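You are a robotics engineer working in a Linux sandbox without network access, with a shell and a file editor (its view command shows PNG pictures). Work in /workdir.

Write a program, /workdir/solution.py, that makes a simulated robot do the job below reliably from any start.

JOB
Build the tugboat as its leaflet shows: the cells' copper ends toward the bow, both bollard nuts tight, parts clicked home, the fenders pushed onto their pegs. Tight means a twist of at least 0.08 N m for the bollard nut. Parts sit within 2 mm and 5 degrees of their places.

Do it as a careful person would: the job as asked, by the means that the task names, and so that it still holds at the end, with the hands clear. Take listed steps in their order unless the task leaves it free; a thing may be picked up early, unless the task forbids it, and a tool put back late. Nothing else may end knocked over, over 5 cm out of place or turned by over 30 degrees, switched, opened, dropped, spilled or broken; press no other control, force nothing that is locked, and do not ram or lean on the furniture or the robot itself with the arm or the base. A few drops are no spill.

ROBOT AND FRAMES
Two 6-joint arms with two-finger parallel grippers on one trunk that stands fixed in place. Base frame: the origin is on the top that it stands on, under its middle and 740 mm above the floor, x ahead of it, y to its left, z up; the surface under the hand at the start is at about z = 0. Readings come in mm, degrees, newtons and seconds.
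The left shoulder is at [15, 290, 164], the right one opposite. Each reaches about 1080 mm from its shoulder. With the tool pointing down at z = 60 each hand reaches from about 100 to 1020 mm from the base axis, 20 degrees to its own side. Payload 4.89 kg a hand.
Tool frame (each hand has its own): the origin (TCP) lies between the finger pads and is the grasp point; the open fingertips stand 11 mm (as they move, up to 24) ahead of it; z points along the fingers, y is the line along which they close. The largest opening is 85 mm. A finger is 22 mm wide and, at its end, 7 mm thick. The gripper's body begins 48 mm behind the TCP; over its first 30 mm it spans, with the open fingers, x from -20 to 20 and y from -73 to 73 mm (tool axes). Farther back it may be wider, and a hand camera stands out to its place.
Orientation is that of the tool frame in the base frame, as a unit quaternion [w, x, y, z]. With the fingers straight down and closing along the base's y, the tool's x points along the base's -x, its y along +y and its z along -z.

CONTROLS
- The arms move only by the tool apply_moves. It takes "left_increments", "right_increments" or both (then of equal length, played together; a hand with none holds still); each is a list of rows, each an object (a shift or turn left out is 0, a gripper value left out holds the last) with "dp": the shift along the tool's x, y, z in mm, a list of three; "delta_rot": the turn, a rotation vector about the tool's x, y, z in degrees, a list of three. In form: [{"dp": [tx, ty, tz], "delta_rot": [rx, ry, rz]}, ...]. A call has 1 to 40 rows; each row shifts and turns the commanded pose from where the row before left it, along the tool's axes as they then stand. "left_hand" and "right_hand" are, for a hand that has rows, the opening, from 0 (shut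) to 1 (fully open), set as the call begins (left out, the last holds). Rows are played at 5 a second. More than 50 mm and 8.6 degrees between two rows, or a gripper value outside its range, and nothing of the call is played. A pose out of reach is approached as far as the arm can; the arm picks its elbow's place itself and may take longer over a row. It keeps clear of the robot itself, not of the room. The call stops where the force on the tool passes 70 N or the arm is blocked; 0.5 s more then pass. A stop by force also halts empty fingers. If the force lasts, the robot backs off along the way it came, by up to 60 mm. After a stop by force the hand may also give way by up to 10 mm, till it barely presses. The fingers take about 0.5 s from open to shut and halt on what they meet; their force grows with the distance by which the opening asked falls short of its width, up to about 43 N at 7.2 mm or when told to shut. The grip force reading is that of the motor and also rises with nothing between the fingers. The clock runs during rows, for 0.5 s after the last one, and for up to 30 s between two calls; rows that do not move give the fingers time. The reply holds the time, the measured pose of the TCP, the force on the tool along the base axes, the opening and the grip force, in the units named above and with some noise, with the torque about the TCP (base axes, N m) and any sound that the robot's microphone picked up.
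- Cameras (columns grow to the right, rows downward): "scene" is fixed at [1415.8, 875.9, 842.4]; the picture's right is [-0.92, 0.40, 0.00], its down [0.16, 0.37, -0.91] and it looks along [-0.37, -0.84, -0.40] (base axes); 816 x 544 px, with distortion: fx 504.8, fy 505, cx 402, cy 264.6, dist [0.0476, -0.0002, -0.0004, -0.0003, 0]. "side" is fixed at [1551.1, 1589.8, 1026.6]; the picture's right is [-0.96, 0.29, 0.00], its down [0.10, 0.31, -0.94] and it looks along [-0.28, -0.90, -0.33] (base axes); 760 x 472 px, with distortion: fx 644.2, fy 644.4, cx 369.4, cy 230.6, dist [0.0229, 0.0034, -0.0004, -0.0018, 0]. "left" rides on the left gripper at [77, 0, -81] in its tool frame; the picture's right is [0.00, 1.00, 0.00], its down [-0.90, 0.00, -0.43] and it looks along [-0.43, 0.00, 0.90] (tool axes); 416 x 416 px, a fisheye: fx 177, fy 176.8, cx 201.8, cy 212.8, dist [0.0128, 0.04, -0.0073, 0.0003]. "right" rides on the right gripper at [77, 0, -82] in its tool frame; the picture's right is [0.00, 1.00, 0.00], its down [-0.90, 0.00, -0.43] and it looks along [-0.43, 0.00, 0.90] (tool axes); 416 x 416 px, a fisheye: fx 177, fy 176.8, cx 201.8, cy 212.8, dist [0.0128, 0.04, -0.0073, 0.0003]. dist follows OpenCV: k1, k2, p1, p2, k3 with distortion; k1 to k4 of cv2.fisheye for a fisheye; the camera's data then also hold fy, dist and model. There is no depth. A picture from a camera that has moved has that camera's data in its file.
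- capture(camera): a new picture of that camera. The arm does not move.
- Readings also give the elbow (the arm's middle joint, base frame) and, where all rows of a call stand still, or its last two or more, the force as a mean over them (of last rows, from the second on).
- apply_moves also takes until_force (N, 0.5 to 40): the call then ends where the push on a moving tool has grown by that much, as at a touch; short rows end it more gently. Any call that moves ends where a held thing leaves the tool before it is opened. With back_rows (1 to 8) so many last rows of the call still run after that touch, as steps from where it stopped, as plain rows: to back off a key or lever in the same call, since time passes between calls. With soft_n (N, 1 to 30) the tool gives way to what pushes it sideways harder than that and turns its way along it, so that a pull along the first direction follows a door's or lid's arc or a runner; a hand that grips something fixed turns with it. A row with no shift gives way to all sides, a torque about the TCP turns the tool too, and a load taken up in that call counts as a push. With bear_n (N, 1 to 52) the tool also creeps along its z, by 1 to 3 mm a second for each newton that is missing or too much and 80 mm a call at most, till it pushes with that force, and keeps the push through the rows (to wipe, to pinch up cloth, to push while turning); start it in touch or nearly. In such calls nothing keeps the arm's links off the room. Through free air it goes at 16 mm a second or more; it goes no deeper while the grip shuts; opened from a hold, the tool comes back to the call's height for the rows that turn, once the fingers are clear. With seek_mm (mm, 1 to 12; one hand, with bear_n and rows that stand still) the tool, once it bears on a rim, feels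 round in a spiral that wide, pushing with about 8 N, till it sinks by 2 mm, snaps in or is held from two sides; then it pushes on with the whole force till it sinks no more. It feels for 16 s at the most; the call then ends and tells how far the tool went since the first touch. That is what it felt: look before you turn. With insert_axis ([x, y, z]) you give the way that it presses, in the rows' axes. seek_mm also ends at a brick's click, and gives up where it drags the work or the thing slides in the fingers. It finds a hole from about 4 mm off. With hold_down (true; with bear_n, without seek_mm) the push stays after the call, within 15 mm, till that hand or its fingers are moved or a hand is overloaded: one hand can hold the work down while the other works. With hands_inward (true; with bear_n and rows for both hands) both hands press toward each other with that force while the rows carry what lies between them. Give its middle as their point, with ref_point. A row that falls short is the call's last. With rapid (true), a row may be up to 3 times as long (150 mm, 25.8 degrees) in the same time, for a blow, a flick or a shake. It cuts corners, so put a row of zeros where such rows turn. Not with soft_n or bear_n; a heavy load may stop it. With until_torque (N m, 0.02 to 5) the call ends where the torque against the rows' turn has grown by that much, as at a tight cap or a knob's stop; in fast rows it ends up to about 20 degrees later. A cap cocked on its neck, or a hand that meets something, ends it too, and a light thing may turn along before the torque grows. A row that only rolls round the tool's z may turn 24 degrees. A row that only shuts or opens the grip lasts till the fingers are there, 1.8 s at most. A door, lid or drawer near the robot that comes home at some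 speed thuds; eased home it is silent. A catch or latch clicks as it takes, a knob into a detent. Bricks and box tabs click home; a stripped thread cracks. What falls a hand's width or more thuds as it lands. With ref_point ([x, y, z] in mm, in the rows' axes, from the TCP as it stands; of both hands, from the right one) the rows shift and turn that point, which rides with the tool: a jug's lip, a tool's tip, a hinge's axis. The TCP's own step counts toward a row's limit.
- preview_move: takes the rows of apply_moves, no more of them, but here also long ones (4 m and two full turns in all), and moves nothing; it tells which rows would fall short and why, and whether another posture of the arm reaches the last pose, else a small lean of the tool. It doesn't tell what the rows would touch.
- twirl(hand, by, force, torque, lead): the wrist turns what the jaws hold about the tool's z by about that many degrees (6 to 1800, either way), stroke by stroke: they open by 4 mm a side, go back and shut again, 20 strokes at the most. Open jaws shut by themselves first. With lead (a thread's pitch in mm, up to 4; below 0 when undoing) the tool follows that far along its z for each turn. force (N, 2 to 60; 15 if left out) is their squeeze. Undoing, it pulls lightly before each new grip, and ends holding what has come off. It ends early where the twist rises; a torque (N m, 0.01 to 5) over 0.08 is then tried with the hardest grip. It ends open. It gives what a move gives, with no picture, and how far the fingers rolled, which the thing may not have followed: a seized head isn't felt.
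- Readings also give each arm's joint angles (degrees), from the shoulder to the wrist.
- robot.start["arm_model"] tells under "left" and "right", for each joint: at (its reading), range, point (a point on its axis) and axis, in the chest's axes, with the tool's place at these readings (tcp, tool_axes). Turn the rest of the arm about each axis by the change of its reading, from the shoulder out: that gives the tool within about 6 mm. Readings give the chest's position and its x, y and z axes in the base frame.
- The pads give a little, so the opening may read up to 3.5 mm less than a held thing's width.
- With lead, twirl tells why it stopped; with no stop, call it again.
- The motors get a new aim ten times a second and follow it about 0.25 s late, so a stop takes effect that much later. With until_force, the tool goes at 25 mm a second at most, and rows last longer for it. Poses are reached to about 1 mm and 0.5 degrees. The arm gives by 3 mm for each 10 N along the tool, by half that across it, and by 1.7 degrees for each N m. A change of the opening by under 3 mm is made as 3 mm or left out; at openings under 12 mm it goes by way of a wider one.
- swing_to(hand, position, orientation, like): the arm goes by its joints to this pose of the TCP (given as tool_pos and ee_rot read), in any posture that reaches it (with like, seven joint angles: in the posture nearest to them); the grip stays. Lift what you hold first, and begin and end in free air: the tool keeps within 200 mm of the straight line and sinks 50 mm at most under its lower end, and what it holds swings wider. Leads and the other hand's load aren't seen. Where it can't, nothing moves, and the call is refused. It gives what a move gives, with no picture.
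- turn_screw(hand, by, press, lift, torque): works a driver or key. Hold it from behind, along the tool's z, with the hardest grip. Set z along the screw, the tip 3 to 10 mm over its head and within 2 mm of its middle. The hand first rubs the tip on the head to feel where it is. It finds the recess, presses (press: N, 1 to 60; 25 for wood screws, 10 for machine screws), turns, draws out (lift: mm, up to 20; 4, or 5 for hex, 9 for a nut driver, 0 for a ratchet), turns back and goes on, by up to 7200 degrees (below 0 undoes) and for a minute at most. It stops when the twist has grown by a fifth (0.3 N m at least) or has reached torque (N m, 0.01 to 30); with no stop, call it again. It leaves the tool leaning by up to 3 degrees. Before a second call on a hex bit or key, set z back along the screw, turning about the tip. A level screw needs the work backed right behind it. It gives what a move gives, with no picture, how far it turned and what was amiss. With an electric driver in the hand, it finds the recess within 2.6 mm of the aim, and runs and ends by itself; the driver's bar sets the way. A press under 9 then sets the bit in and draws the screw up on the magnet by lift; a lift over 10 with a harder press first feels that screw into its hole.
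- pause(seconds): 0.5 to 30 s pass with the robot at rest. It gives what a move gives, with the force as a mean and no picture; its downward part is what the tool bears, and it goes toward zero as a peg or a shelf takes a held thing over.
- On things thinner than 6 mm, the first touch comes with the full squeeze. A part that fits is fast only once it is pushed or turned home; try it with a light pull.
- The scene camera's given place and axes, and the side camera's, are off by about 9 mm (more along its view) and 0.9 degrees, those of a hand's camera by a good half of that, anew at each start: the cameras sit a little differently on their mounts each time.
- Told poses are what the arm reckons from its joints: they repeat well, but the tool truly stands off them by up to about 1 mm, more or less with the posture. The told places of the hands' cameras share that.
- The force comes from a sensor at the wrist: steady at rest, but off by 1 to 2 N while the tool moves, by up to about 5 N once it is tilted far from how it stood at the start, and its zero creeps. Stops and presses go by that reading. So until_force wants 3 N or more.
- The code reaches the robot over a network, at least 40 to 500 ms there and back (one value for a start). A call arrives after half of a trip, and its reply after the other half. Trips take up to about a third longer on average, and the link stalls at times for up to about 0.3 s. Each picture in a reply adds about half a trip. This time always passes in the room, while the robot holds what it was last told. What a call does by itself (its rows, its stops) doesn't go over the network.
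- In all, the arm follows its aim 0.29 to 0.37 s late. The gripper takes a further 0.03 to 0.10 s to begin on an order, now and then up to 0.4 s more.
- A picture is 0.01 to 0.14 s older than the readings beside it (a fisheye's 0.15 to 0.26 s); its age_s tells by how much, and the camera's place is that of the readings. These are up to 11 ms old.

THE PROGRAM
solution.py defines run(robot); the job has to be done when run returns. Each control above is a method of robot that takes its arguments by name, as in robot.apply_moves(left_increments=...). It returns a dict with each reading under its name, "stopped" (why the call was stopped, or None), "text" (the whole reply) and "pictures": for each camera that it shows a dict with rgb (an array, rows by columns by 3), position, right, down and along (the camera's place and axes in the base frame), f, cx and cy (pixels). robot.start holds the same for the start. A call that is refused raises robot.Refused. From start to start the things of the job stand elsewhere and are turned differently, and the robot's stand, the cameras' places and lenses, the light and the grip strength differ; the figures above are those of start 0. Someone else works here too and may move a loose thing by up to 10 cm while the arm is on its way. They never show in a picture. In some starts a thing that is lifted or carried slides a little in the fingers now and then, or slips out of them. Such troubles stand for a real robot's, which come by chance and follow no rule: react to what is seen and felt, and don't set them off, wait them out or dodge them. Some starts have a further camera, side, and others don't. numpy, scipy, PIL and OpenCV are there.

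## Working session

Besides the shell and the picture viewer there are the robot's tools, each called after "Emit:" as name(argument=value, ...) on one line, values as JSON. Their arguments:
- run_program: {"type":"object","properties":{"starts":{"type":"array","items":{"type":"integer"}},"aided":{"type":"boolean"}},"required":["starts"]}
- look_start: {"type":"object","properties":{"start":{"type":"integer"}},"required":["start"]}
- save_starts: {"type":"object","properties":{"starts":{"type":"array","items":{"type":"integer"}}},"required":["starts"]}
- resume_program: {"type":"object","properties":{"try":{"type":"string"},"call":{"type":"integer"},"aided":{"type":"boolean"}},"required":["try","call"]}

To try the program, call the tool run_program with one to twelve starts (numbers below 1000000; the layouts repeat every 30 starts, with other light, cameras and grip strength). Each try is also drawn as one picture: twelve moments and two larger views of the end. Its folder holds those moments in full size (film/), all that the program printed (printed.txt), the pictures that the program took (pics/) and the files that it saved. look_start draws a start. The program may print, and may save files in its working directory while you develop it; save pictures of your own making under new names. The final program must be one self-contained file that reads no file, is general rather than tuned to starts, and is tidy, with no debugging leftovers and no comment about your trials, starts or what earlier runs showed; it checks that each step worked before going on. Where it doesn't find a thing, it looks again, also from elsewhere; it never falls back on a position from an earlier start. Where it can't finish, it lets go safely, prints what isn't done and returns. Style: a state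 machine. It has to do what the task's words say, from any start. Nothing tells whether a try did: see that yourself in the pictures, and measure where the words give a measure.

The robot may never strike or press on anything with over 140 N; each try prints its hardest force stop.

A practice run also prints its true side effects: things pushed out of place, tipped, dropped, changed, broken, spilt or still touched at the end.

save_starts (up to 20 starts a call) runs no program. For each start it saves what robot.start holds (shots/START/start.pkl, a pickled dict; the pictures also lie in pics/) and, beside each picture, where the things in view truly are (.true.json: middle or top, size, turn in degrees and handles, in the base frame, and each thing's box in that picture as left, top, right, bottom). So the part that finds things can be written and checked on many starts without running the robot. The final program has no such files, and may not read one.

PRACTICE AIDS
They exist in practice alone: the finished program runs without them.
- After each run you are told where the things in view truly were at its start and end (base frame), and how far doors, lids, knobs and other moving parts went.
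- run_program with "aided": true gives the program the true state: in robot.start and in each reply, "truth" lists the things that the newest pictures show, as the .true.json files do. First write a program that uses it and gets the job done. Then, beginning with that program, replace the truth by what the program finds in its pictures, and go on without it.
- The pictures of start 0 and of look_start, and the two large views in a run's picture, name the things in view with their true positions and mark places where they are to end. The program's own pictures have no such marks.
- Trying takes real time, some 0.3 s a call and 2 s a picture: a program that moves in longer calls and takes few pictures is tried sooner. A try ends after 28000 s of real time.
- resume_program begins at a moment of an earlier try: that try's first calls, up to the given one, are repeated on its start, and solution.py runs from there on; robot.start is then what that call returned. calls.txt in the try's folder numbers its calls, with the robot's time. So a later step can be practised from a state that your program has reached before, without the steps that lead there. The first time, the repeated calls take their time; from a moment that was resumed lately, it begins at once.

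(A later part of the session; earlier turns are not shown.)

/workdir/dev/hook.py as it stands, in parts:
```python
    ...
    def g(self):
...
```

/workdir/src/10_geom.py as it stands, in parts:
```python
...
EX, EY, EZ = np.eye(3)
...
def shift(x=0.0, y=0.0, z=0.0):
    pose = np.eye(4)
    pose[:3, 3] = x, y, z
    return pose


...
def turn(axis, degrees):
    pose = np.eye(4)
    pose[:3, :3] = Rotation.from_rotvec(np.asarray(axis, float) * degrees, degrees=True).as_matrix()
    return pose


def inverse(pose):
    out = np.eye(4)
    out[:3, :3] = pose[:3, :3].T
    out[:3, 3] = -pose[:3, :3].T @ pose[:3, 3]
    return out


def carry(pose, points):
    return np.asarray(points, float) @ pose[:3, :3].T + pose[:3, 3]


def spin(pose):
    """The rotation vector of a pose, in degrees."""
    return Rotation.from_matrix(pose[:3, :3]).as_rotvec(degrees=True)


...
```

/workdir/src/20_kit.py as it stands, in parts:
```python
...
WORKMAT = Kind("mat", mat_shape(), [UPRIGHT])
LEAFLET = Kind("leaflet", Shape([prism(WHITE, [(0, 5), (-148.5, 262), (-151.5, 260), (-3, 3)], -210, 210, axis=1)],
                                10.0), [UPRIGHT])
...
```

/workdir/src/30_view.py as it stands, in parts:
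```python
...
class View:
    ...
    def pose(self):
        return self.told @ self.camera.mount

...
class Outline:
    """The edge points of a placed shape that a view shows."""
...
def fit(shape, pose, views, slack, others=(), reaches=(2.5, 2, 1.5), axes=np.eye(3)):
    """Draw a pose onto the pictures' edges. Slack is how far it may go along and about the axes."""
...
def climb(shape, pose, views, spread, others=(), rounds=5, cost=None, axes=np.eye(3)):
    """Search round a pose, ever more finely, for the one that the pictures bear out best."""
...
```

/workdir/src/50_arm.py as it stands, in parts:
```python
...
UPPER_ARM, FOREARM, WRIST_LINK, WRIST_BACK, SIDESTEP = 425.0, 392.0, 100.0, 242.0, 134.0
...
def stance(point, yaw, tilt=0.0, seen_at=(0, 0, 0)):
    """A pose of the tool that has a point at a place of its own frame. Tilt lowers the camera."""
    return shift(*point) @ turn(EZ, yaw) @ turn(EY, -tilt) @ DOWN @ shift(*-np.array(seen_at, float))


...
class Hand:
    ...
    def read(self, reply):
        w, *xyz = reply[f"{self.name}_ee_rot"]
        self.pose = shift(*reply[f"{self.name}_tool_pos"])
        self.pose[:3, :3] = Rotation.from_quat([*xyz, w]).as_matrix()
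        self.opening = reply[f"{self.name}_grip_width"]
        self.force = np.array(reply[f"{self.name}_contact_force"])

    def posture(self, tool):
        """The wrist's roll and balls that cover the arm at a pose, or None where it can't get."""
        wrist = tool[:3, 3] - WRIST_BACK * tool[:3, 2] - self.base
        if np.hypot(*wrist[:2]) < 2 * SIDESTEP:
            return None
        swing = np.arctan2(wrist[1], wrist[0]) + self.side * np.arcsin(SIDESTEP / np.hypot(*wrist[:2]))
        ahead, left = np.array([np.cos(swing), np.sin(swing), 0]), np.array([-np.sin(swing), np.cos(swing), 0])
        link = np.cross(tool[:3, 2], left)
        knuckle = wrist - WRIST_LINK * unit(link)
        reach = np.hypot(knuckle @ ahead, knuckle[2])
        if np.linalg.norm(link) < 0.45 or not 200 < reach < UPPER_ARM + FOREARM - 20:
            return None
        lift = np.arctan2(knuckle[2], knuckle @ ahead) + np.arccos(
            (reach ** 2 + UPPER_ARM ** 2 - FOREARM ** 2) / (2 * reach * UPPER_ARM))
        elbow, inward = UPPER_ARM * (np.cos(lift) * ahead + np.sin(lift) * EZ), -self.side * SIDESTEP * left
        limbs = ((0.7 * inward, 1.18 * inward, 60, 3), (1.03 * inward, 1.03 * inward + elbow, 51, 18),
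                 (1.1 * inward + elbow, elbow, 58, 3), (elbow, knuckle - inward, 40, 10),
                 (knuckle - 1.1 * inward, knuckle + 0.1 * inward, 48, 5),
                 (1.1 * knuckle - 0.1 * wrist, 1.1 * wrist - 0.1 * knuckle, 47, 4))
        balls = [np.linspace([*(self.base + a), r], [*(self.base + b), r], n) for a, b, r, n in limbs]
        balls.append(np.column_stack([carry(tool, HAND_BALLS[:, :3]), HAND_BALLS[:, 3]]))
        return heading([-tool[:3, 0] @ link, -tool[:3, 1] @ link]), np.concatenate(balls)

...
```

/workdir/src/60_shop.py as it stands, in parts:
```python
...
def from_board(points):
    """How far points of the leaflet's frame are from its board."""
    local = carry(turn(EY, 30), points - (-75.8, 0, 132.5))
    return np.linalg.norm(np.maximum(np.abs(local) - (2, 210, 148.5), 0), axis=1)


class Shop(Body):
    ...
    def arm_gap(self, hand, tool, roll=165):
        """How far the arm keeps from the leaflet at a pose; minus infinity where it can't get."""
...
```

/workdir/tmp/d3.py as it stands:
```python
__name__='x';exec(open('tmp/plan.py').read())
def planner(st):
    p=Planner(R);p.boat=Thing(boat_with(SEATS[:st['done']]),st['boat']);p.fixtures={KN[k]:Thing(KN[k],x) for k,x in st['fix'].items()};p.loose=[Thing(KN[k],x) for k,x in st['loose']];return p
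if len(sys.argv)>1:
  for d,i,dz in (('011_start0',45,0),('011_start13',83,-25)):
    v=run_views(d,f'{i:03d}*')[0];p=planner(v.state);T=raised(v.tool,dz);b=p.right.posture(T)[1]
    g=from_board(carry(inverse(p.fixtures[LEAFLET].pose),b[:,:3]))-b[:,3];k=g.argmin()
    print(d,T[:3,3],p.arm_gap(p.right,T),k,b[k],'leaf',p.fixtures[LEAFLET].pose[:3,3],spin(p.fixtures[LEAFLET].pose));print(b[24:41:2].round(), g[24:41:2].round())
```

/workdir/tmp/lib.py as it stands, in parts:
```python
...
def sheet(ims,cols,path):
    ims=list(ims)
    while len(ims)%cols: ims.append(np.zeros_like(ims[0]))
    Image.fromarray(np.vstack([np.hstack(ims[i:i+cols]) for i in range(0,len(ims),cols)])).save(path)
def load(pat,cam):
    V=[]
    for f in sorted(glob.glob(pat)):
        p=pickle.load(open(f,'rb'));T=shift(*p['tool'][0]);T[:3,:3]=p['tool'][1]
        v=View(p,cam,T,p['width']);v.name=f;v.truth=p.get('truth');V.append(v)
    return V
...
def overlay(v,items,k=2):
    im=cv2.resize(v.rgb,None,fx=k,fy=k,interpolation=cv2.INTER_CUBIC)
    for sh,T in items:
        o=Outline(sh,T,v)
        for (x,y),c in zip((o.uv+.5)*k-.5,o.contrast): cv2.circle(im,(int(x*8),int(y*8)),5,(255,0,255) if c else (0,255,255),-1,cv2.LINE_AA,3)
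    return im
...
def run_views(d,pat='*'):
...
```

```bash
cd /workdir && cut -c1-200 runs/012_start0/trace.txt | grep -v "bear\|feel4" | head -75; echo; echo '#### 13'; awk '/== 6 /{exit} 1' runs/012_start13/trace.txt | cut -c1-200 | grep -B3 -A2 "TROUBLE\|LEANT" | head -50
```

```text
  wake>find_hull v0 cpu0 
  find_hull>calibrate v0 cpu5 
  calibrate>survey v4 cpu11 
  survey>choose v18 cpu42 
== 0 forward slug call 91 t151
  examine>hunt v35 cpu3 slug [ 634.4 -268.6   18.7] up [-0.99, 0.14, -0.0] dtrue [-76.4 -21.4   1.3] tilt 0
  hunt>examine v38 cpu1 slug [ 558.4 -290.1   18.6] up [0.01, -0.01, 1.0] dtrue [-0.4  0.1  1.4] tilt 0
  examine>pick v42 cpu3 slug [ 558.  -289.9   20. ] up [-0.0, 0.0, 1.0] dtrue [ 0.  -0.1  0. ] tilt 0
    feel6 r at [ 557.6 -287.3   45.7] F[-0.5 -0.2  0.1] w32.3  
  pick>route v45 cpu7 r tilt 8 yaw -78 load [ 0.7  0.  25.7] ry [  -0. -172.   -0.]
  align>insert v46 cpu1 r tilt 8 yaw 130 load [ 0.7  0.  25.7] slip 0.07/0.24 [-0.4  0.   0.9] [ 0.   4.1 -0. ] boat [ 458.1 -110.3] 89.9 dtrue [-0.3 -0.  -0.1]
  insert>check v48 cpu0 
  check>press v48 cpu1 off [ 0.2 -0.6 -0.8] ang 4.7 share 0.41 true [ 0.   0.1 -0. ]
  press>check v50 cpu0 
  check>tick_off v50 cpu1 off [-0.4 -0.6 -1. ] ang 2.3 share 0.33 true [ 0.4  0.2 -0. ]
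== 1 aft slug call 157 t315
  examine>pick v52 cpu2 slug [ 587.3 -413.6   20. ] up [-0.0, -0.0, 1.0] dtrue [-0.3  0.6  0. ] tilt 0
  pick TROUBLE Trouble('no free way for the left hand') t356 v54
  recover>choose v54 cpu0 
== 1 aft slug call 165 t356
  examine>pick v54 cpu2 slug [ 587.2 -413.7   20. ] up [-0.0, -0.0, 1.0] dtrue [-0.2  0.7  0. ] tilt 0
   LEANT ['the left upper arm leant on something, up to 37 N '] 404.1 [571.6, -403.3, 69.4] [539.7, -310.3, 540.3]
    go l at [ 571.6 -403.3   69.4] F[-0.3  1.   0. ] w32.3  {'the left upper arm leant on something, up to 37 N': '', 'hardest press of base, trunk or arm so far': '37 N'}
   LEANT ['the left upper arm leant on something, up to 52 N '] 405.8 [572.0, -404.1, 62.7] [539.7, -310.2, 540.4]
    go l at [ 572.  -404.1   62.7] F[-0.3  1.4  0.3] w32.3  {'the left upper arm leant on something, up to 52 N': '', 'hardest press of base, trunk or arm so far': '52 N'}
   LEANT ['the left upper arm leant on something, up to 57 N '] 407.1 [572.3, -403.2, 61.2] [539.7, -310.4, 540.4]
    go l at [ 572.3 -403.2   61.2] F[-0.3  0.8 -0.5] w32.3  {'the left upper arm leant on something, up to 57 N': '', 'hardest press of base, trunk or arm so far': '57 N'}
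   LEANT ['the left upper arm leant on something, up to 75 N '] 409.4 [571.3, -403.9, 74.5] [539.8, -310.2, 540.2]
    feel6 l at [ 571.3 -403.9   74.5] F[ 0.   1.3 -1.4] w32.3 row 4 (left hand): the arm was blocked (upper arm on something outside); the commanded pose is now the measured one {'the left upper arm l
  pick TROUBLE Trouble('the fingers met something over the slug') t409 v56
   LEANT ['the left upper arm leant on something, up to 28 N '] 411.5 [571.5, -403.3, 114.9] [539.9, -310.3, 540.2]
    go l at [ 571.5 -403.3  114.9] F[-0.7  1.2 -1.5] w32.3  {'the left upper arm leant on something, up to 28 N': '', 'hardest press of base, trunk or arm so far': '74 N', 'stops so far': 1}
  recover>choose v57 cpu0 
== 1 aft slug call 177 t412
    go r at [ 539.9 -310.2  540.2] F[-0.3  0.  -0.8] w85.3  {'hardest press of base, trunk or arm so far': '74 N', 'stops so far': 1}
    go r at [ 539.9 -310.2  540.2] F[-0.3 -0.1 -0.7] w85.3  {'hardest press of base, trunk or arm so far': '74 N', 'stops so far': 1}
    go r at [ 580.7 -397.1   88.5] F[-1.5 -0.4  0.3] w85.3  {'hardest press of base, trunk or arm so far': '74 N', 'stops so far': 1}
    go r at [ 580.9 -397.3  129. ] F[-1.6 -0.1 -0.2] w85.3  {'hardest press of base, trunk or arm so far': '74 N', 'stops so far': 1}
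    go r at [ 584.6 -398.4  129.1] F[-1.7  0.  -0.2] w85.3  {'hardest press of base, trunk or arm so far': '74 N', 'stops so far': 1}
  examine>pick v57 cpu2 slug [ 587.4 -413.6   20. ] up [-0.0, -0.0, 1.0] dtrue [-0.4  0.6  0. ] tilt 0
    go l at [477.2 499.9 296.8] F[ 0.4 -0.3 -0.6] w32.3  {'hardest press of base, trunk or arm so far': '74 N', 'stops so far': 1}
    go l at [477.2 499.9 296.8] F[ 0.6 -0.7 -0.8] w32.3  {'hardest press of base, trunk or arm so far': '74 N', 'stops so far': 1}
  pick TROUBLE Trouble('no free way for the left hand') t461 v59
  recover>choose v59 cpu0 
== 1 aft slug call 186 t461
    go r at [ 584.9 -398.   128.6] F[-1.5 -0.6  0.4] w85.3  {'hardest press of base, trunk or arm so far': '74 N', 'stops so far': 1}
    go r at [ 581.  -397.4   88.2] F[-1.6 -0.3  0.4] w85.3  {'hardest press of base, trunk or arm so far': '74 N', 'stops so far': 1}
  examine>pick v59 cpu2 slug [ 587.3 -413.5   20. ] up [-0.0, -0.0, 1.0] dtrue [-0.3  0.5  0. ] tilt 0
    go l at [477.2 499.9 296.8] F[ 0.  -0.9 -0.8] w32.3  {'hardest press of base, trunk or arm so far': '74 N', 'stops so far': 1}
    go l at [477.2 499.9 296.8] F[ 0.4 -0.5 -0.9] w32.3  {'hardest press of base, trunk or arm so far': '74 N', 'stops so far': 1}
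   LEANT ['the left upper arm leant on something, up to 34 N '] 507.1 [572.3, -402.2, 66.4] [539.7, -310.0, 540.5]
    go l at [ 572.3 -402.2   66.4] F[ 0.2  1.3 -0.4] w32.3  {'the left upper arm leant on something, up to 34 N': '', 'hardest press of base, trunk or arm so far': '74 N', 'stops so far': 1}
   LEANT ['the left upper arm leant on something, up to 44 N '] 508.8 [572.7, -402.8, 62.4] [539.7, -310.0, 540.5]
    go l at [ 572.7 -402.8   62.4] F[ 0.   1.3 -0.1] w32.3  {'the left upper arm leant on something, up to 44 N': '', 'hardest press of base, trunk or arm so far': '74 N', 'stops so far': 1}
   LEANT ['the left upper arm leant on something, up to 44 N '] 510.0 [571.7, -402.1, 60.9] [539.7, -310.0, 540.5]
    go l at [ 571.7 -402.1   60.9] F[-0.3  0.8 -0.6] w32.3  {'the left upper arm leant on something, up to 44 N': '', 'hardest press of base, trunk or arm so far': '74 N', 'stops so far': 1}
   LEANT ['the left upper arm leant on something, up to 47 N '] 511.3 [572.2, -402.6, 61.2] [539.7, -310.0, 540.5]
    go l at [ 572.2 -402.6   61.2] F[ 0.   1.5 -0.1] w32.3  {'the left upper arm leant on something, up to 47 N': '', 'hardest press of base, trunk or arm so far': '74 N', 'stops so far': 1}
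   LEANT ['the left upper arm leant on something, up to 77 N '] 514.0 [571.4, -403.0, 68.6] [539.8, -310.0, 540.4]
    feel6 l at [ 571.4 -403.    68.6] F[-0.5  1.  -0.9] w32.3 row 6 (left hand): the arm was blocked (upper arm on something outside); the commanded pose is now the measured one {'the left upper arm l
  pick TROUBLE Trouble('the fingers met something over the slug') t514 v61
   LEANT ['the left upper arm leant on something, up to 28 N '] 516.0 [571.5, -402.8, 108.1] [539.8, -310.0, 540.3]
    go l at [ 571.5 -402.8  108.1] F[-0.1  1.1 -0.9] w32.3  {'the left upper arm leant on something, up to 28 N': '', 'hardest press of base, trunk or arm so far': '77 N', 'stops so far': 2}
  recover>choose v62 cpu0 
== 1 aft slug call 199 t516
    go r at [ 539.9 -310.   540.3] F[-0.4  0.  -0.6] w85.3  {'hardest press of base, trunk or arm so far': '77 N', 'stops so far': 2}
    go r at [ 539.9 -309.9  540.4] F[-0.1  0.2 -0.8] w85.3  {'hardest press of base, trunk or arm so far': '77 N', 'stops so far': 2}
    go r at [ 580.7 -397.6   87.3] F[-2.3 -0.4  0.5] w85.3  {'hardest press of base, trunk or arm so far': '77 N', 'stops so far': 2}
    go r at [ 580.4 -397.7  129.6] F[-1.8  0.  -0.4] w85.3  {'hardest press of base, trunk or arm so far': '77 N', 'stops so far': 2}
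    go r at [ 585.1 -398.1  128.6] F[-2.   0.3  0.4] w85.3  {'hardest press of base, trunk or arm so far': '77 N', 'stops so far': 2}
  examine>pick v62 cpu2 slug [ 587.6 -413.7   20. ] up [-0.0, -0.0, 1.0] dtrue [-0.6  0.7  0. ] tilt 0
    go l at [478.3 499.8 296.5] F[ 0.4 -0.4 -0.6] w32.3  {'hardest press of base, trunk or arm so far': '77 N', 'stops so far': 2}
    go l at [478.3 499.8 296.5] F[ 0.3 -0.4 -0.5] w32.3  {'hardest press of base, trunk or arm so far': '77 N', 'stops so far': 2}
   LEANT ['the left upper arm leant on something, up to 46 N '] 572.9 [571.3, -403.4, 67.0] [540.3, -310.0, 540.3]
    go l at [ 571.3 -403.4   67. ] F[-0.1  1.1  0.3] w32.3  {'the left upper arm leant on something, up to 46 N': '', 'hardest press of base, trunk or arm so far': '77 N', 'stops so far': 2}

#### 13
  check>press v42 cpu1 off [ 0.  -0.4 -0.9] ang 1.5 share 0.46 true [ 0.9  0.1 -0.4]
    feel4.0 r at [459.9  56.   61.1] F[0.3 1.1 1.4] w0.0 row 5 (right hand): TOUCH 
    bear48.0 r at [460.9  56.5  60.9] F[-9.8 -7.2 46.1] w0.0  
  press TROUBLE Trouble('the right hand fell short') t249 v44
  recover>check v44 cpu0 
  check>tick_off v44 cpu1 off [-0.1 -0.3 -1.1] ang 1.1 share 0.40 true [-0.1  0.8 -0.4]
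--
  check>tick_off v66 cpu1 off [ 0.2 -0.2  0.2] ang 1.3 share 0.82 true [ 0.5  0.5 -0.4]
== 3 starboard cell call 229 t423
  examine>pick v68 cpu1 cell [ 643.1 -311.3   16.8] up [-1.0, -0.01, 0.02] dtrue [-1.1  0.3 -0.8] tilt 56
  pick TROUBLE Trouble('no free way for the left hand') t449 v71
  recover>choose v71 cpu0 
== 3 starboard cell call 238 t449
  examine>pick v71 cpu1 cell [ 643.3 -311.3   16.5] up [-1.0, -0.03, 0.02] dtrue [-1.3  0.3 -0.5] tilt 56
  pick TROUBLE Trouble('no free way for the left hand') t476 v74
  recover>choose v74 cpu0 
== 3 starboard cell call 248 t476
  examine>pick v74 cpu1 cell [ 643.1 -311.5   16.3] up [-1.0, -0.02, 0.01] dtrue [-1.1  0.5 -0.3] tilt 56
  pick TROUBLE Trouble('no free way for the left hand') t502 v77
  recover>choose v77 cpu0 
== 3 starboard cell call 256 t502
  examine>pick v77 cpu2 cell [ 643.3 -311.3   16.4] up [-1.0, 0.0, 0.02] dtrue [-1.3  0.3 -0.4] tilt 56
  pick TROUBLE Trouble('no free way for the left hand') t529 v80
  recover>choose v80 cpu0 
== 3 starboard cell call 264 t529
--
  check>tick_off v90 cpu1 off [ 0.4 -0.3 -0.2] ang 0.5 share 0.85 true [ 0.7 -0.2 -0.4]
== 4 motor call 317 t642
  examine>pick v92 cpu2 motor [ 371.4 -351.9   10. ] up [-0.0, -1.0, 0.0] dtrue [-0.4  0.9  0. ] tilt 90
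   LEANT ['the right forearm leant on something, up to 12 N '] 662.3 [479.6, 500.1, 298.8] [369.7, -339.8, 25.9]
    feel6 r at [ 369.7 -339.8   25.9] F[ 2.4  0.6 -0.3] w48.4  {'the right forearm leant on something, up to 12 N': ''}
  pick>route v95 cpu1 r tilt 37 yaw -81 load [-0.2  0.  20.3] ry [96. 96. 47.]
--
    feel4.0 r err [ 0.5  0.8 -0.4] F[ 1.   1.3 -0.5] w48.0 row 6 (right hand): TOUCH 
    bear30 r err [ 1.1 -0.2 -1.3] F[-5.4 -2.7 29.2] w48.0  
  insert>check v112 cpu0 
  check TROUBLE Trouble('the boat is not where it was') t828 v112
  recover>check v114 cpu0 
  check TROUBLE Trouble('the boat is not where it was') t838 v114
  recover>check v116 cpu0 
  check>press v116 cpu1 off [-0.1 -0.3 -1.4] ang 0.2 share 0.96 true [ 2.1  0.5 -0.3]
```

```bash
cd /workdir && export OMP_NUM_THREADS=1 OPENBLAS_NUM_THREADS=1 && cat tmp/plan.py | head -20; cat > tmp/d4.py <<'E'
import sys;sys.argv=sys.argv[:1];exec(open('tmp/d3.py').read())
for d,i,hn,tgt in (('012_start0',56,'left',(571.6,-403.3,72)),('012_start13',94,'right',(369.7,-339.8,25.9))):
    v=run_views(d,f'{i:03d}*')[0];p=planner(v.state);T=v.tool.copy();T[:3,3]=tgt;h=getattr(p,hn);b=h.posture(T)[1]
    L=p.fixtures[LEAFLET].pose;g=from_board(carry(inverse(L),b[:,:3]))-b[:,3];k=g.argmin()
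    print(d,v.name,T[:3,2],p.arm_gap(h,T),k,b[k],'leaf',L[:3,3],spin(L),'local',carry(inverse(L),b[k,:3]))
    print(g.round())
    for z in (40,60,80,120): print(z,[round(p.arm_gap(hh,stance((*tgt[:2],z),0)),1) for hh in p.hands])
E
python tmp/d4.py; tail -5 runs/012_start0/printed.txt; ls runs/012_start0/film | head -20; cat runs/012_start0/calls.txt | sed -n '170,176p' | cut -c1-300
```

```text
exec(open('tmp/lib.py').read())
PARTS=[k for g in ALIKE for k in g];KN={k.name:k for k in PARTS+[WORKMAT,BENCHTOP,LEAFLET]}
class R: start=pickle.load(open('shots/0/start.pkl','rb'))
def scene(d):
    f=f'tmp/scene_{d}.pkl'
    if not os.path.exists(f):
        V=run_views(d,'*survey')[:18];st=V[-1].state
        others=[(HULL.shape,st['boat'])]+[(KN[k].shape,p) for k,p in st['fix'].items()]
        patch=Patch(V,st['fix']['mat'][:2,3]+[10,0],(200,480),others)
        T=take_stock(Counter(s.kind for s in SEATS),patch,st['fix']['mat'],others)
        st['loose']=[(t.kind.name,level_out(t,nearest(V,t.middle,4),others)) for t in T]
        pickle.dump(st,open(f,'wb'))
    st=pickle.load(open(f,'rb'));p=Planner(R)
    p.boat=Thing(HULL,st['boat']);p.fixtures={KN[k]:Thing(KN[k],x) for k,x in st['fix'].items()};p.loose=[Thing(KN[k],x) for k,x in st['loose']]
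    return p
def desc(p,h,t): return f"t{slant(t):.0f} g{min(99,p.arm_gap(h,t)):.0f}"
def work(d):
    p=scene(d);out=[d+f' hull {p.boat.pose[:2,3].round()} leaf {p.fixtures[LEAFLET].pose[:2,3].round()}']
    for i,seat in enumerate(SEATS):
        p.boat.kind=boat_with(SEATS[:i]);part=[t for t in p.loose if t.kind is seat.kind][0];s=seat.name[-9:];t0=time.time()
012_start0 v056_l_pick [ 0.51 -0.34 -0.79] 12.011458279543362 16 [124.69 103.72 307.15  51.  ] leaf [308.96 -88.48   0.  ] [ 0.    0.   -2.88] local [-193.7   182.69  307.15]
[253. 255. 260. 266. 241. 217. 193. 169. 145. 122.  99.  77.  57.  39.  24.  16.  12.  13.  18.  27.  39.  31.  50.  90. 108. 121. 135. 149. 164. 178. 192.
 206. 220. 235. 235. 209. 182. 155. 128. 131. 161. 190. 221. 223. 227. 229. 319. 210. 236. 254. 256.]
40 [-inf, np.float64(-25.0)]
60 [-inf, np.float64(-21.5)]
80 [-inf, np.float64(-18.1)]
120 [-inf, np.float64(-11.9)]
012_start13 v094_r_examine [ 0.06 -0.37 -0.93] 18.87917180603712 39 [ 245.51 -263.46  248.19   47.  ] leaf [318.06 -93.63   0.  ] [ 0.    0.   -2.79] local [ -64.21 -173.16  248.19]
[ 84.  84.  89.  95.  81.  69.  61.  58.  60.  68.  81.  96. 114. 134. 154. 176. 198. 220. 243. 267. 290. 284. 284. 300. 318. 278. 239. 202. 168. 137. 113.
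  99.  95.  92.  95.  64.  40.  30.  25.  19.  53.  88. 123.  98.  83.  64.  51.  97.  93.  27.  36.]
40 [np.float64(41.3), np.float64(34.3)]
60 [np.float64(49.9), np.float64(39.1)]
80 [np.float64(58.8), np.float64(43.4)]
120 [np.float64(77.3), np.float64(48.4)]
Not done: the mast.
Not done: the forward starboard fender.
Not done: the aft starboard fender.
Not done: the forward port fender.
Not done: the aft port fender.
00_0s.png
01_25s.png
02_65s.png
03_89s.png
04_145s.png
05_216s.png
06_305s.png
07_414s.png
08_627s.png
09_780s.png
10_1037s.png
11_1134s.png
170 392.8 s apply_moves
171 396.0 s apply_moves
172 404.1 s apply_moves
173 404.3 s capture
174 405.8 s apply_moves
175 407.1 s apply_moves
176 409.4 s apply_moves
```

```bash
cd /workdir && export OMP_NUM_THREADS=1 && python - <<'E'
import pickle,numpy as np
np.set_printoptions(suppress=True,precision=1,linewidth=160)
s=pickle.load(open('shots/0/start.pkl','rb'))
for h in ('left','right'):
    m=s['arm_model'][h];print(h,m['at'],m['range']);print(np.array(m['point'])+s['chest position']);print(np.array(m['axis']).round(2).tolist(), m['tcp'])
from PIL import Image
for f in ('07_414s','08_627s','09_780s'): print(Image.open(f'runs/012_start0/film/{f}.png').size)
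E
grep -i "leant\|pushed\|side eff" runs/012_start0/*.txt -l
```

```text
left [18.98, 9.87, 0.01, 81.12, 91.14, 89.97, 19.06] [[-170.0, 170.0], [-95.0, 112.0], [0.0, 0.0], [2.0, 164.0], [-66.0, 273.0], [-170.0, 170.0], [-175.0, 175.0]]
[[ 60.  419.9 163.9]
 [ 15.1 289.4 163.9]
 [ 15.1 289.4 163.9]
 [126.6 389.6 582.6]
 [497.3 262.1 575.8]
 [456.  142.  575.8]
 [550.7 109.4 476.1]]
[[0.0, 0.0, -1.0], [0.33, 0.95, 0.0], [0.0, 0.0, 0.0], [0.33, 0.95, 0.0], [-0.33, -0.95, 0.0], [0.95, -0.33, 0.0], [-0.0, 0.0, 1.0]] [551.0, 109.3, 170.2]
right [-6.07, -14.1, 0.0, 112.71, 98.57, 89.97, -6.05] [[-170.0, 170.0], [-95.0, 112.0], [0.0, 0.0], [2.0, 164.0], [-66.0, 273.0], [-170.0, 170.0], [-175.0, 175.0]]
[[  60.  -420.1  163.9]
 [  74.6 -282.9  163.9]
 [  74.6 -282.9  163.9]
 [ -42.2 -402.2  576.1]
 [ 343.2 -443.2  517.5]
 [ 356.6 -316.9  517.5]
 [ 456.  -327.4  417.4]]
[[0.0, 0.0, 1.0], [0.11, 0.99, 0.0], [0.0, 0.0, 0.0], [0.11, 0.99, 0.0], [-0.11, -0.99, 0.0], [-0.99, 0.11, 0.0], [-0.0, 0.0, -1.0]] [455.9, -327.2, 111.5]
(640, 400)
(640, 400)
(640, 400)
runs/012_start0/printed.txt
runs/012_start0/trace.txt
```

View /workdir/runs/012_start0/film/07_414s.png

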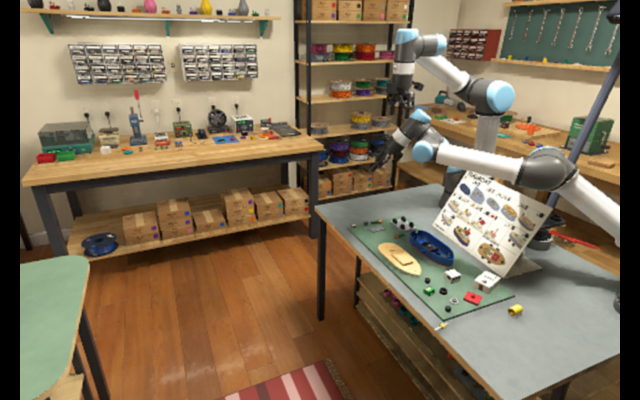

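```bash
cd /workdir && export OMP_NUM_THREADS=1 OPENBLAS_NUM_THREADS=1 && cat > tmp/lf.py <<'E'
exec(open('tmp/lib.py').read())
ims=[]
for d in ('012_start0','012_start13'):
    V=run_views(d,'00[0-3]*')+run_views(d,'010*')+run_views(d,'017*');st=run_views(d,'020*')[0].state
    for v in (V[1],V[3],V[4]): ims.append(overlay(v,[(LEAFLET.shape,st['fix']['leaflet'])],1))
sheet([cv2.resize(i,None,fx=1.15,fy=1.15) for i in ims],3,'tmp/a.png')
for d in sorted(glob.glob('runs/01[0-2]*')):
    st=pickle.load(open(sorted(glob.glob(d+'/v020*'))[0],'rb'))['state'];L=st['fix']['leaflet'];print(d,L[:2,3]-st['boat'][:2,3],L[:2,3],spin(L)[2].round(1),spin(st['fix']['mat'])[2].round(1))
E
python tmp/lf.py
```

```text
runs/010_start1 [-145.21  -16.55] [ 312.44 -127.1 ] -6.1 -0.1
runs/010_start11 [-126.57  -40.46] [ 331.66 -150.94] -3.2 -0.1
runs/010_start15 [-140.9   -48.18] [ 266.92 -107.21] 0.5 -0.1
runs/010_start27 [-146.13   24.54] [261.97 -34.84] 1.2 -0.2
runs/010_start6 [-124.45    8.54] [ 333.72 -100.55] 4.3 -0.1
runs/011_start0 [-150.23   22.26] [308.42 -88.02] -2.9 -0.2
runs/011_start13 [-140.75  -83.62] [317.95 -93.96] -2.9 -0.1
runs/011_start5 [-138.96  -40.14] [319.26 -49.94] 0.4 -0.1
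runs/012_start0 [-149.69   21.72] [308.96 -88.48] -2.9 -0.3
runs/012_start13 [-140.64  -83.24] [318.06 -93.63] -2.8 0.1
runs/012_start5 [-138.72  -40.08] [319.52 -49.86] 0.5 -0.1
runs/012_start6 [-124.54    8.38] [ 333.62 -100.78] 4.4 0.0
```

View /workdir/tmp/a.png

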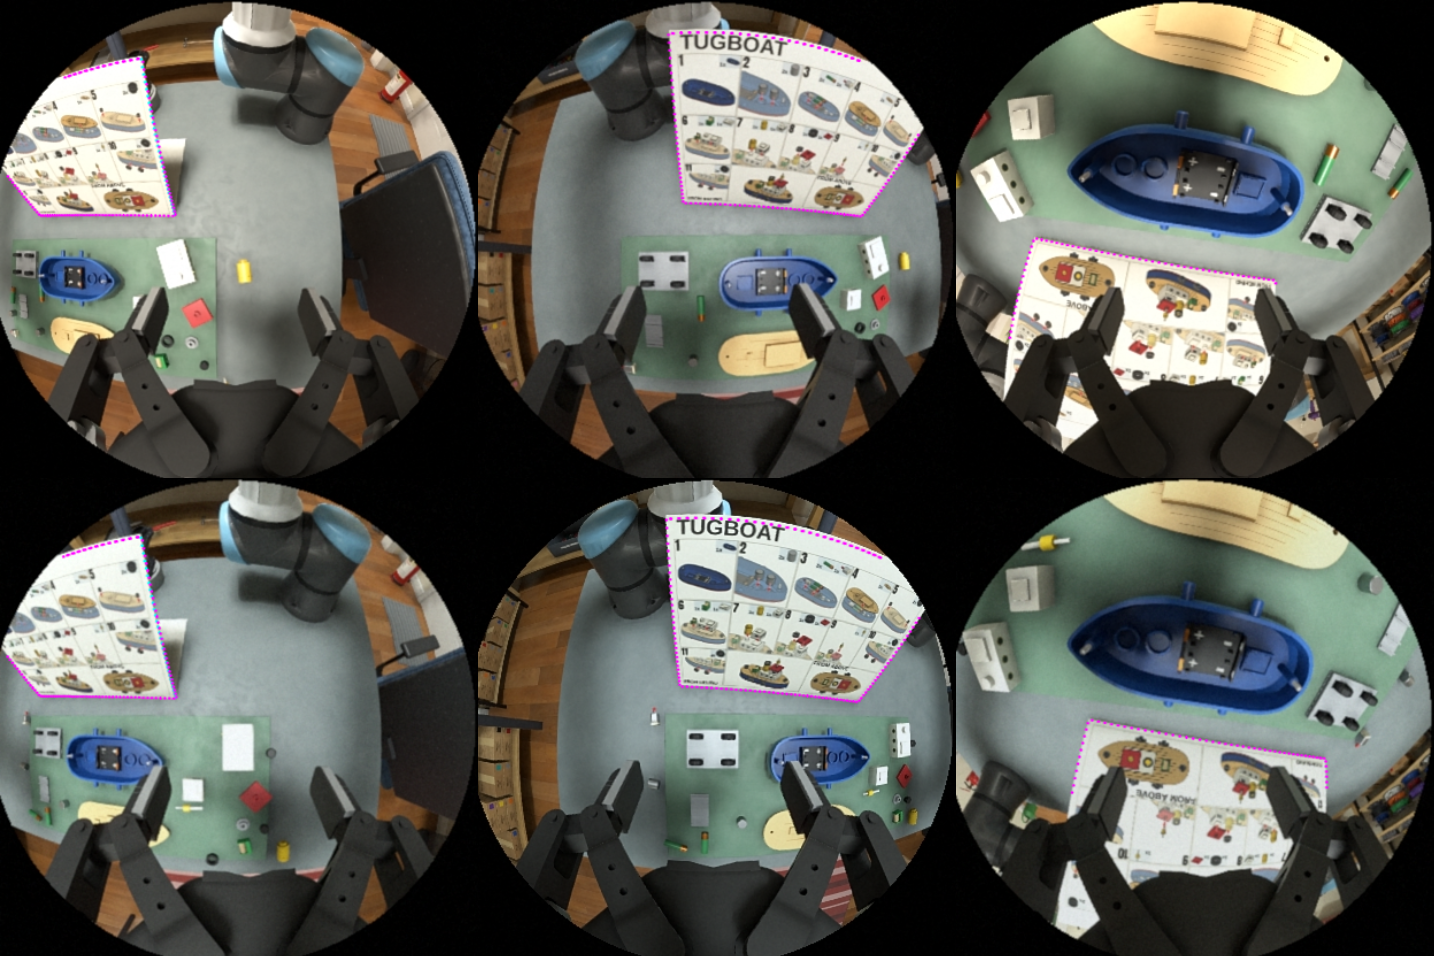

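```bash
cd /workdir && export OMP_NUM_THREADS=1 OPENBLAS_NUM_THREADS=1 && cat > tmp/lf2.py <<'E'
exec(open('tmp/lib.py').read())
sh=LEAFLET.shape
def fitl(L,V,free):
    for r in (1,0.4): L=climb(sh,L,V,r*np.array([6,6,3*free,0,3*free,1.5]),[],axes=L[:3,:3])
    return fit(sh,L,V,(5,5,5 if free else .01,0.01,3 if free else .01,2),axes=L[:3,:3])
for d in ('010_start1','010_start11','010_start15','010_start27','011_start0','012_start0','012_start13','012_start5','012_start6'):
    V=run_views(d,'00[0-3]*')+run_views(d,'010*')+run_views(d,'017*');L=run_views(d,'020*')[0].state['fix']['leaflet']
    P=fitl(L,V,1);D=inverse(L)@P
    print(d,D[:3,3],spin(D),'top',carry(D,(-148.5,0,262))-(-148.5,0,262))
    if d.endswith('start0'):
        for v in run_views(d,'0[2-7]*'):
            o=Outline(sh,P,v)
            if len(o.uv)>45:
                Q=inverse(P)@fitl(P,[v],0);print('   ',v.name,len(o.uv),Q[:2,3].round(1),spin(Q)[2].round(1))
E
python tmp/lf2.py
```

```text
010_start1 [1.21 0.41 4.24] [-0.   -0.46 -0.04] top [-0.87  0.52  3.05]
010_start11 [ 0.75 -0.51  4.12] [ 0.   -0.58 -0.32] top [-1.91  0.33  2.59]
010_start15 [-0.58 -0.14  5.36] [ 0.   -0.81  0.1 ] top [-4.26 -0.4   3.24]
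010_start27 [-2.62 -0.76 -3.53] [ 0.01  1.81 -0.1 ] top [ 5.73 -0.55  1.03]
011_start0 [ 1.32 -0.82  2.89] [-0.   -0.4  -0.31] top [-0.48  0.01  1.86]
    v050_r_align 49 [ 7.8 -0.3] 1.6
012_start0 [ 0.39 -0.64  1.72] [ 0.   -0.31 -0.34] top [-1.    0.25  0.92]
    v046_r_align 67 [ 2.2 -2.1] -0.1
    v047_r_align 46 [ 2.1 -1.2] -0.2
012_start13 [ 0.86 -1.16  4.83] [-0.   -0.68 -0.31] top [-2.25 -0.35  3.05]
012_start5 [ 0.74 -1.05  5.05] [ 0.   -0.88 -0.57] top [-3.24  0.44  2.75]
012_start6 [ 0.87 -0.22  3.34] [ 0.   -0.41 -0.36] top [-1.02  0.72  2.26]
```

```bash
cd /workdir && export OMP_NUM_THREADS=1 OPENBLAS_NUM_THREADS=1 && python - <<'E'
import re
p='src/20_kit.py';s=open(p).read()
s=s.replace("[(0, 5), (-148.5, 262), (-151.5, 260), (-3, 3)]","[(0, 8), (-150.5, 265), (-153.5, 263), (-3, 6)]")
open(p,'w').write(s)
p='src/60_shop.py';s=open(p).read()
s=s.replace("points - (-75.8, 0, 132.5))","points - (-77.5, 0, 135))").replace("(2, 210, 148.5)","(3, 210, 150)")
open(p,'w').write(s)
p='src/50_arm.py';s=open(p).read()
s=s.replace("UPPER_ARM + FOREARM - 20","UPPER_ARM + FOREARM - 45")
open(p,'w').write(s)
E
cat > tmp/d5.py <<'E'
import sys;sys.argv=sys.argv[:1];exec(open('tmp/d3.py').read())
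for d in ('012_start0','010_start15','010_start11','010_start1'):
    v=run_views(d,'020*')[0];p=planner(v.state);m=p.fixtures[WORKMAT].pose[:2,3];print(d,'mat',m,'leaf',p.fixtures[LEAFLET].pose[:2,3])
    for x in m[0]+np.array([-160,-100,-30,40,110,170]):
        row=[]
        for y in m[1]+np.array([-450,-380,-320,-260,-200,-140,-70,0,70]):
            r=[]
            for h in p.hands:
                best='--'
                for t in range(0,60,10):
                    ok=[a for a in range(0,360,30) if p.arm_gap(h,shift(x,y,20)@turn(turn(EZ,a)[:3,0],t)@stance((0,0,0),0,0,(0,0,20)),180)>10]
                    if ok: best='%2d'%t;break
                r.append(best)
            row.append('/'.join(r))
        print('%4d'%x,'  '.join(row))
E
python tmp/d5.py; python - <<'E'
import glob,json,numpy as np
P=[]
for d in sorted(glob.glob('/workdir/shots/*')):
    T={}
    for f in glob.glob(d+'/pics/*.true.json'):
        j=json.load(open(f));j=j if isinstance(j,list) else j.get('things',j.get('truth'))
        for t in j: T[t['name']]=t['centre']
    dk=[v for k,v in T.items() if 'deck' in k]
    P+=[(round(v[0]),round(v[1]),k[-8:],d.split('/')[-1]) for k,v in T.items() if v[1]<-380 or v[1]>390]
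print(sorted(P,key=lambda p:p[1]))
E
```

```text
012_start0 mat [ 520.9  -112.05] leaf [308.96 -88.48]
 360 --/30  30/40  10/20   0/ 0   0/ 0   0/ 0   0/ 0   0/ 0   0/ 0
 420 --/50  30/--  20/30   0/10   0/ 0   0/ 0   0/ 0   0/ 0   0/ 0
 490 --/--  --/--  30/--  10/20   0/10   0/ 0   0/ 0   0/ 0   0/ 0
 560 --/--  --/--  --/--  30/--  10/20   0/10   0/ 0   0/ 0   0/ 0
 630 --/--  --/--  --/--  --/--  30/--  10/--   0/20   0/10   0/10
 690 --/--  --/--  --/--  --/--  --/--  30/--  10/--   0/--   0/40
[(673, -487, 'een cell', '21'), (562, -455, 'ast slug', '21'), (575, -449, 'ast slug', '19'), (599, -441, 'at motor', '11'), (592, -439, 'een cell', '6'), (423, -433, 'at motor', '18'), (433, -429, 'at motor', '8'), (665, -428, 'ast slug', '2'), (456, -427, 'at motor', '1'), (650, -426, 'at motor', '0'), (362, -425, 'at motor', '25'), (705, -419, 'een cell', '1'), (531, -410, 'een cell', '0'), (526, -385, 'at motor', '26'), (624, -384, 'at motor', '2'), (525, -383, 'een cell', '17')]Traceback (most recent call last):
  File "/workdir/tmp/d5.py", line 3, in <module>
    v=run_views(d,'020*')[0];p=planner(v.state);m=p.fixtures[WORKMAT].pose[:2,3];print(d,'mat',m,'leaf',p.fixtures[LEAFLET].pose[:2,3])
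                               ~~~~~~~^^^^^^^^^
  File "<string>", line 3, in planner
KeyError: 'done'
```

```bash
cd /workdir && export OMP_NUM_THREADS=1 OPENBLAS_NUM_THREADS=1 && cat > tmp/d5.py <<'E'
import sys;sys.argv=sys.argv[:1];exec(open('tmp/d3.py').read())
for d,pts in (('012_start0',[(650,-426),(531,-410),(587,-413)]),('010_start11',[(599,-441)]),('010_start1',[(705,-419),(456,-427)]),('010_start6',[(592,-439)]),('010_start15',[(600,-300),(650,-380)])):
    v=run_views(d,'020*')[0];v.state['done']=0;p=planner(v.state);m=p.fixtures[WORKMAT].pose[:2,3];print(d,'mat',m,'leaf',p.fixtures[LEAFLET].pose[:2,3])
    for x,y in pts:
      for dy in (0,40):
        L0=p.fixtures[LEAFLET].pose.copy();p.fixtures[LEAFLET].pose=shift(0,dy)@L0
        row=[]
        for t in (0,20,40,55):
            g,a=max((p.arm_gap(p.right,shift(x,y,20)@turn(turn(EZ,a+90)[:3,0],-t)@stance((0,0,0),0,0,(0,0,20)),180),a) for a in range(0,360,15));row.append(f't{t}: {g:.0f}@{a}')
        print('  ',x,y,dy,row);p.fixtures[LEAFLET].pose=L0
E
python tmp/d5.py; ls shots | tr '\n' ' '
```

```text
012_start0 mat [ 520.9  -112.05] leaf [308.96 -88.48]
   650 -426 0 ['t0: -38@345', 't20: -32@300', 't40: -23@60', 't55: -17@30']
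   650 -426 40 ['t0: -4@345', 't20: 6@75', 't40: 11@120', 't55: 12@135']
   531 -410 0 ['t0: -25@345', 't20: -7@285', 't40: -0@285', 't55: -2@270']
   531 -410 40 ['t0: -1@345', 't20: 5@285', 't40: 7@135', 't55: 9@135']
   587 -413 0 ['t0: -32@345', 't20: -18@285', 't40: -12@285', 't55: -16@270']
   587 -413 40 ['t0: -3@345', 't20: 5@75', 't40: 8@120', 't55: 11@135']
010_start11 mat [ 519.89 -111.59] leaf [ 331.66 -150.94]
   599 -441 0 ['t0: -19@345', 't20: -4@285', 't40: 1@285', 't55: -5@270']
   599 -441 40 ['t0: -21@345', 't20: -6@285', 't40: -1@285', 't55: -7@270']
010_start1 mat [ 519.09 -111.03] leaf [ 312.44 -127.1 ]
   705 -419 0 ['t0: -45@345', 't20: -43@210', 't40: -40@285', 't55: -43@255']
   705 -419 40 ['t0: -35@345', 't20: -26@75', 't40: -18@75', 't55: -15@90']
   456 -427 0 ['t0: -28@345', 't20: -4@270', 't40: 7@270', 't55: 6@270']
   456 -427 40 ['t0: -26@345', 't20: -7@270', 't40: 3@270', 't55: 2@270']
010_start6 mat [ 520.17 -110.55] leaf [ 333.72 -100.55]
   592 -439 0 ['t0: 5@345', 't20: 20@285', 't40: 22@285', 't55: 15@270']
   592 -439 40 ['t0: 10@345', 't20: 23@285', 't40: 24@285', 't55: 18@30']
010_start15 mat [469.61 -61.01] leaf [ 266.92 -107.21]
   600 -300 0 ['t0: -37@345', 't20: -24@300', 't40: -18@300', 't55: -21@285']
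   600 -300 40 ['t0: -36@345', 't20: -24@300', 't40: -18@300', 't55: -21@285']
   650 -380 0 ['t0: -51@345', 't20: -42@300', 't40: -43@180', 't55: -43@135']
   650 -380 40 ['t0: -39@345', 't20: -30@90', 't40: -23@90', 't55: -22@120']
0 1 10 11 12 13 14 15 16 17 18 19 2 20 21 22 23 24 25 26 27 28 29 3 4 5 6 7 8 9 
```

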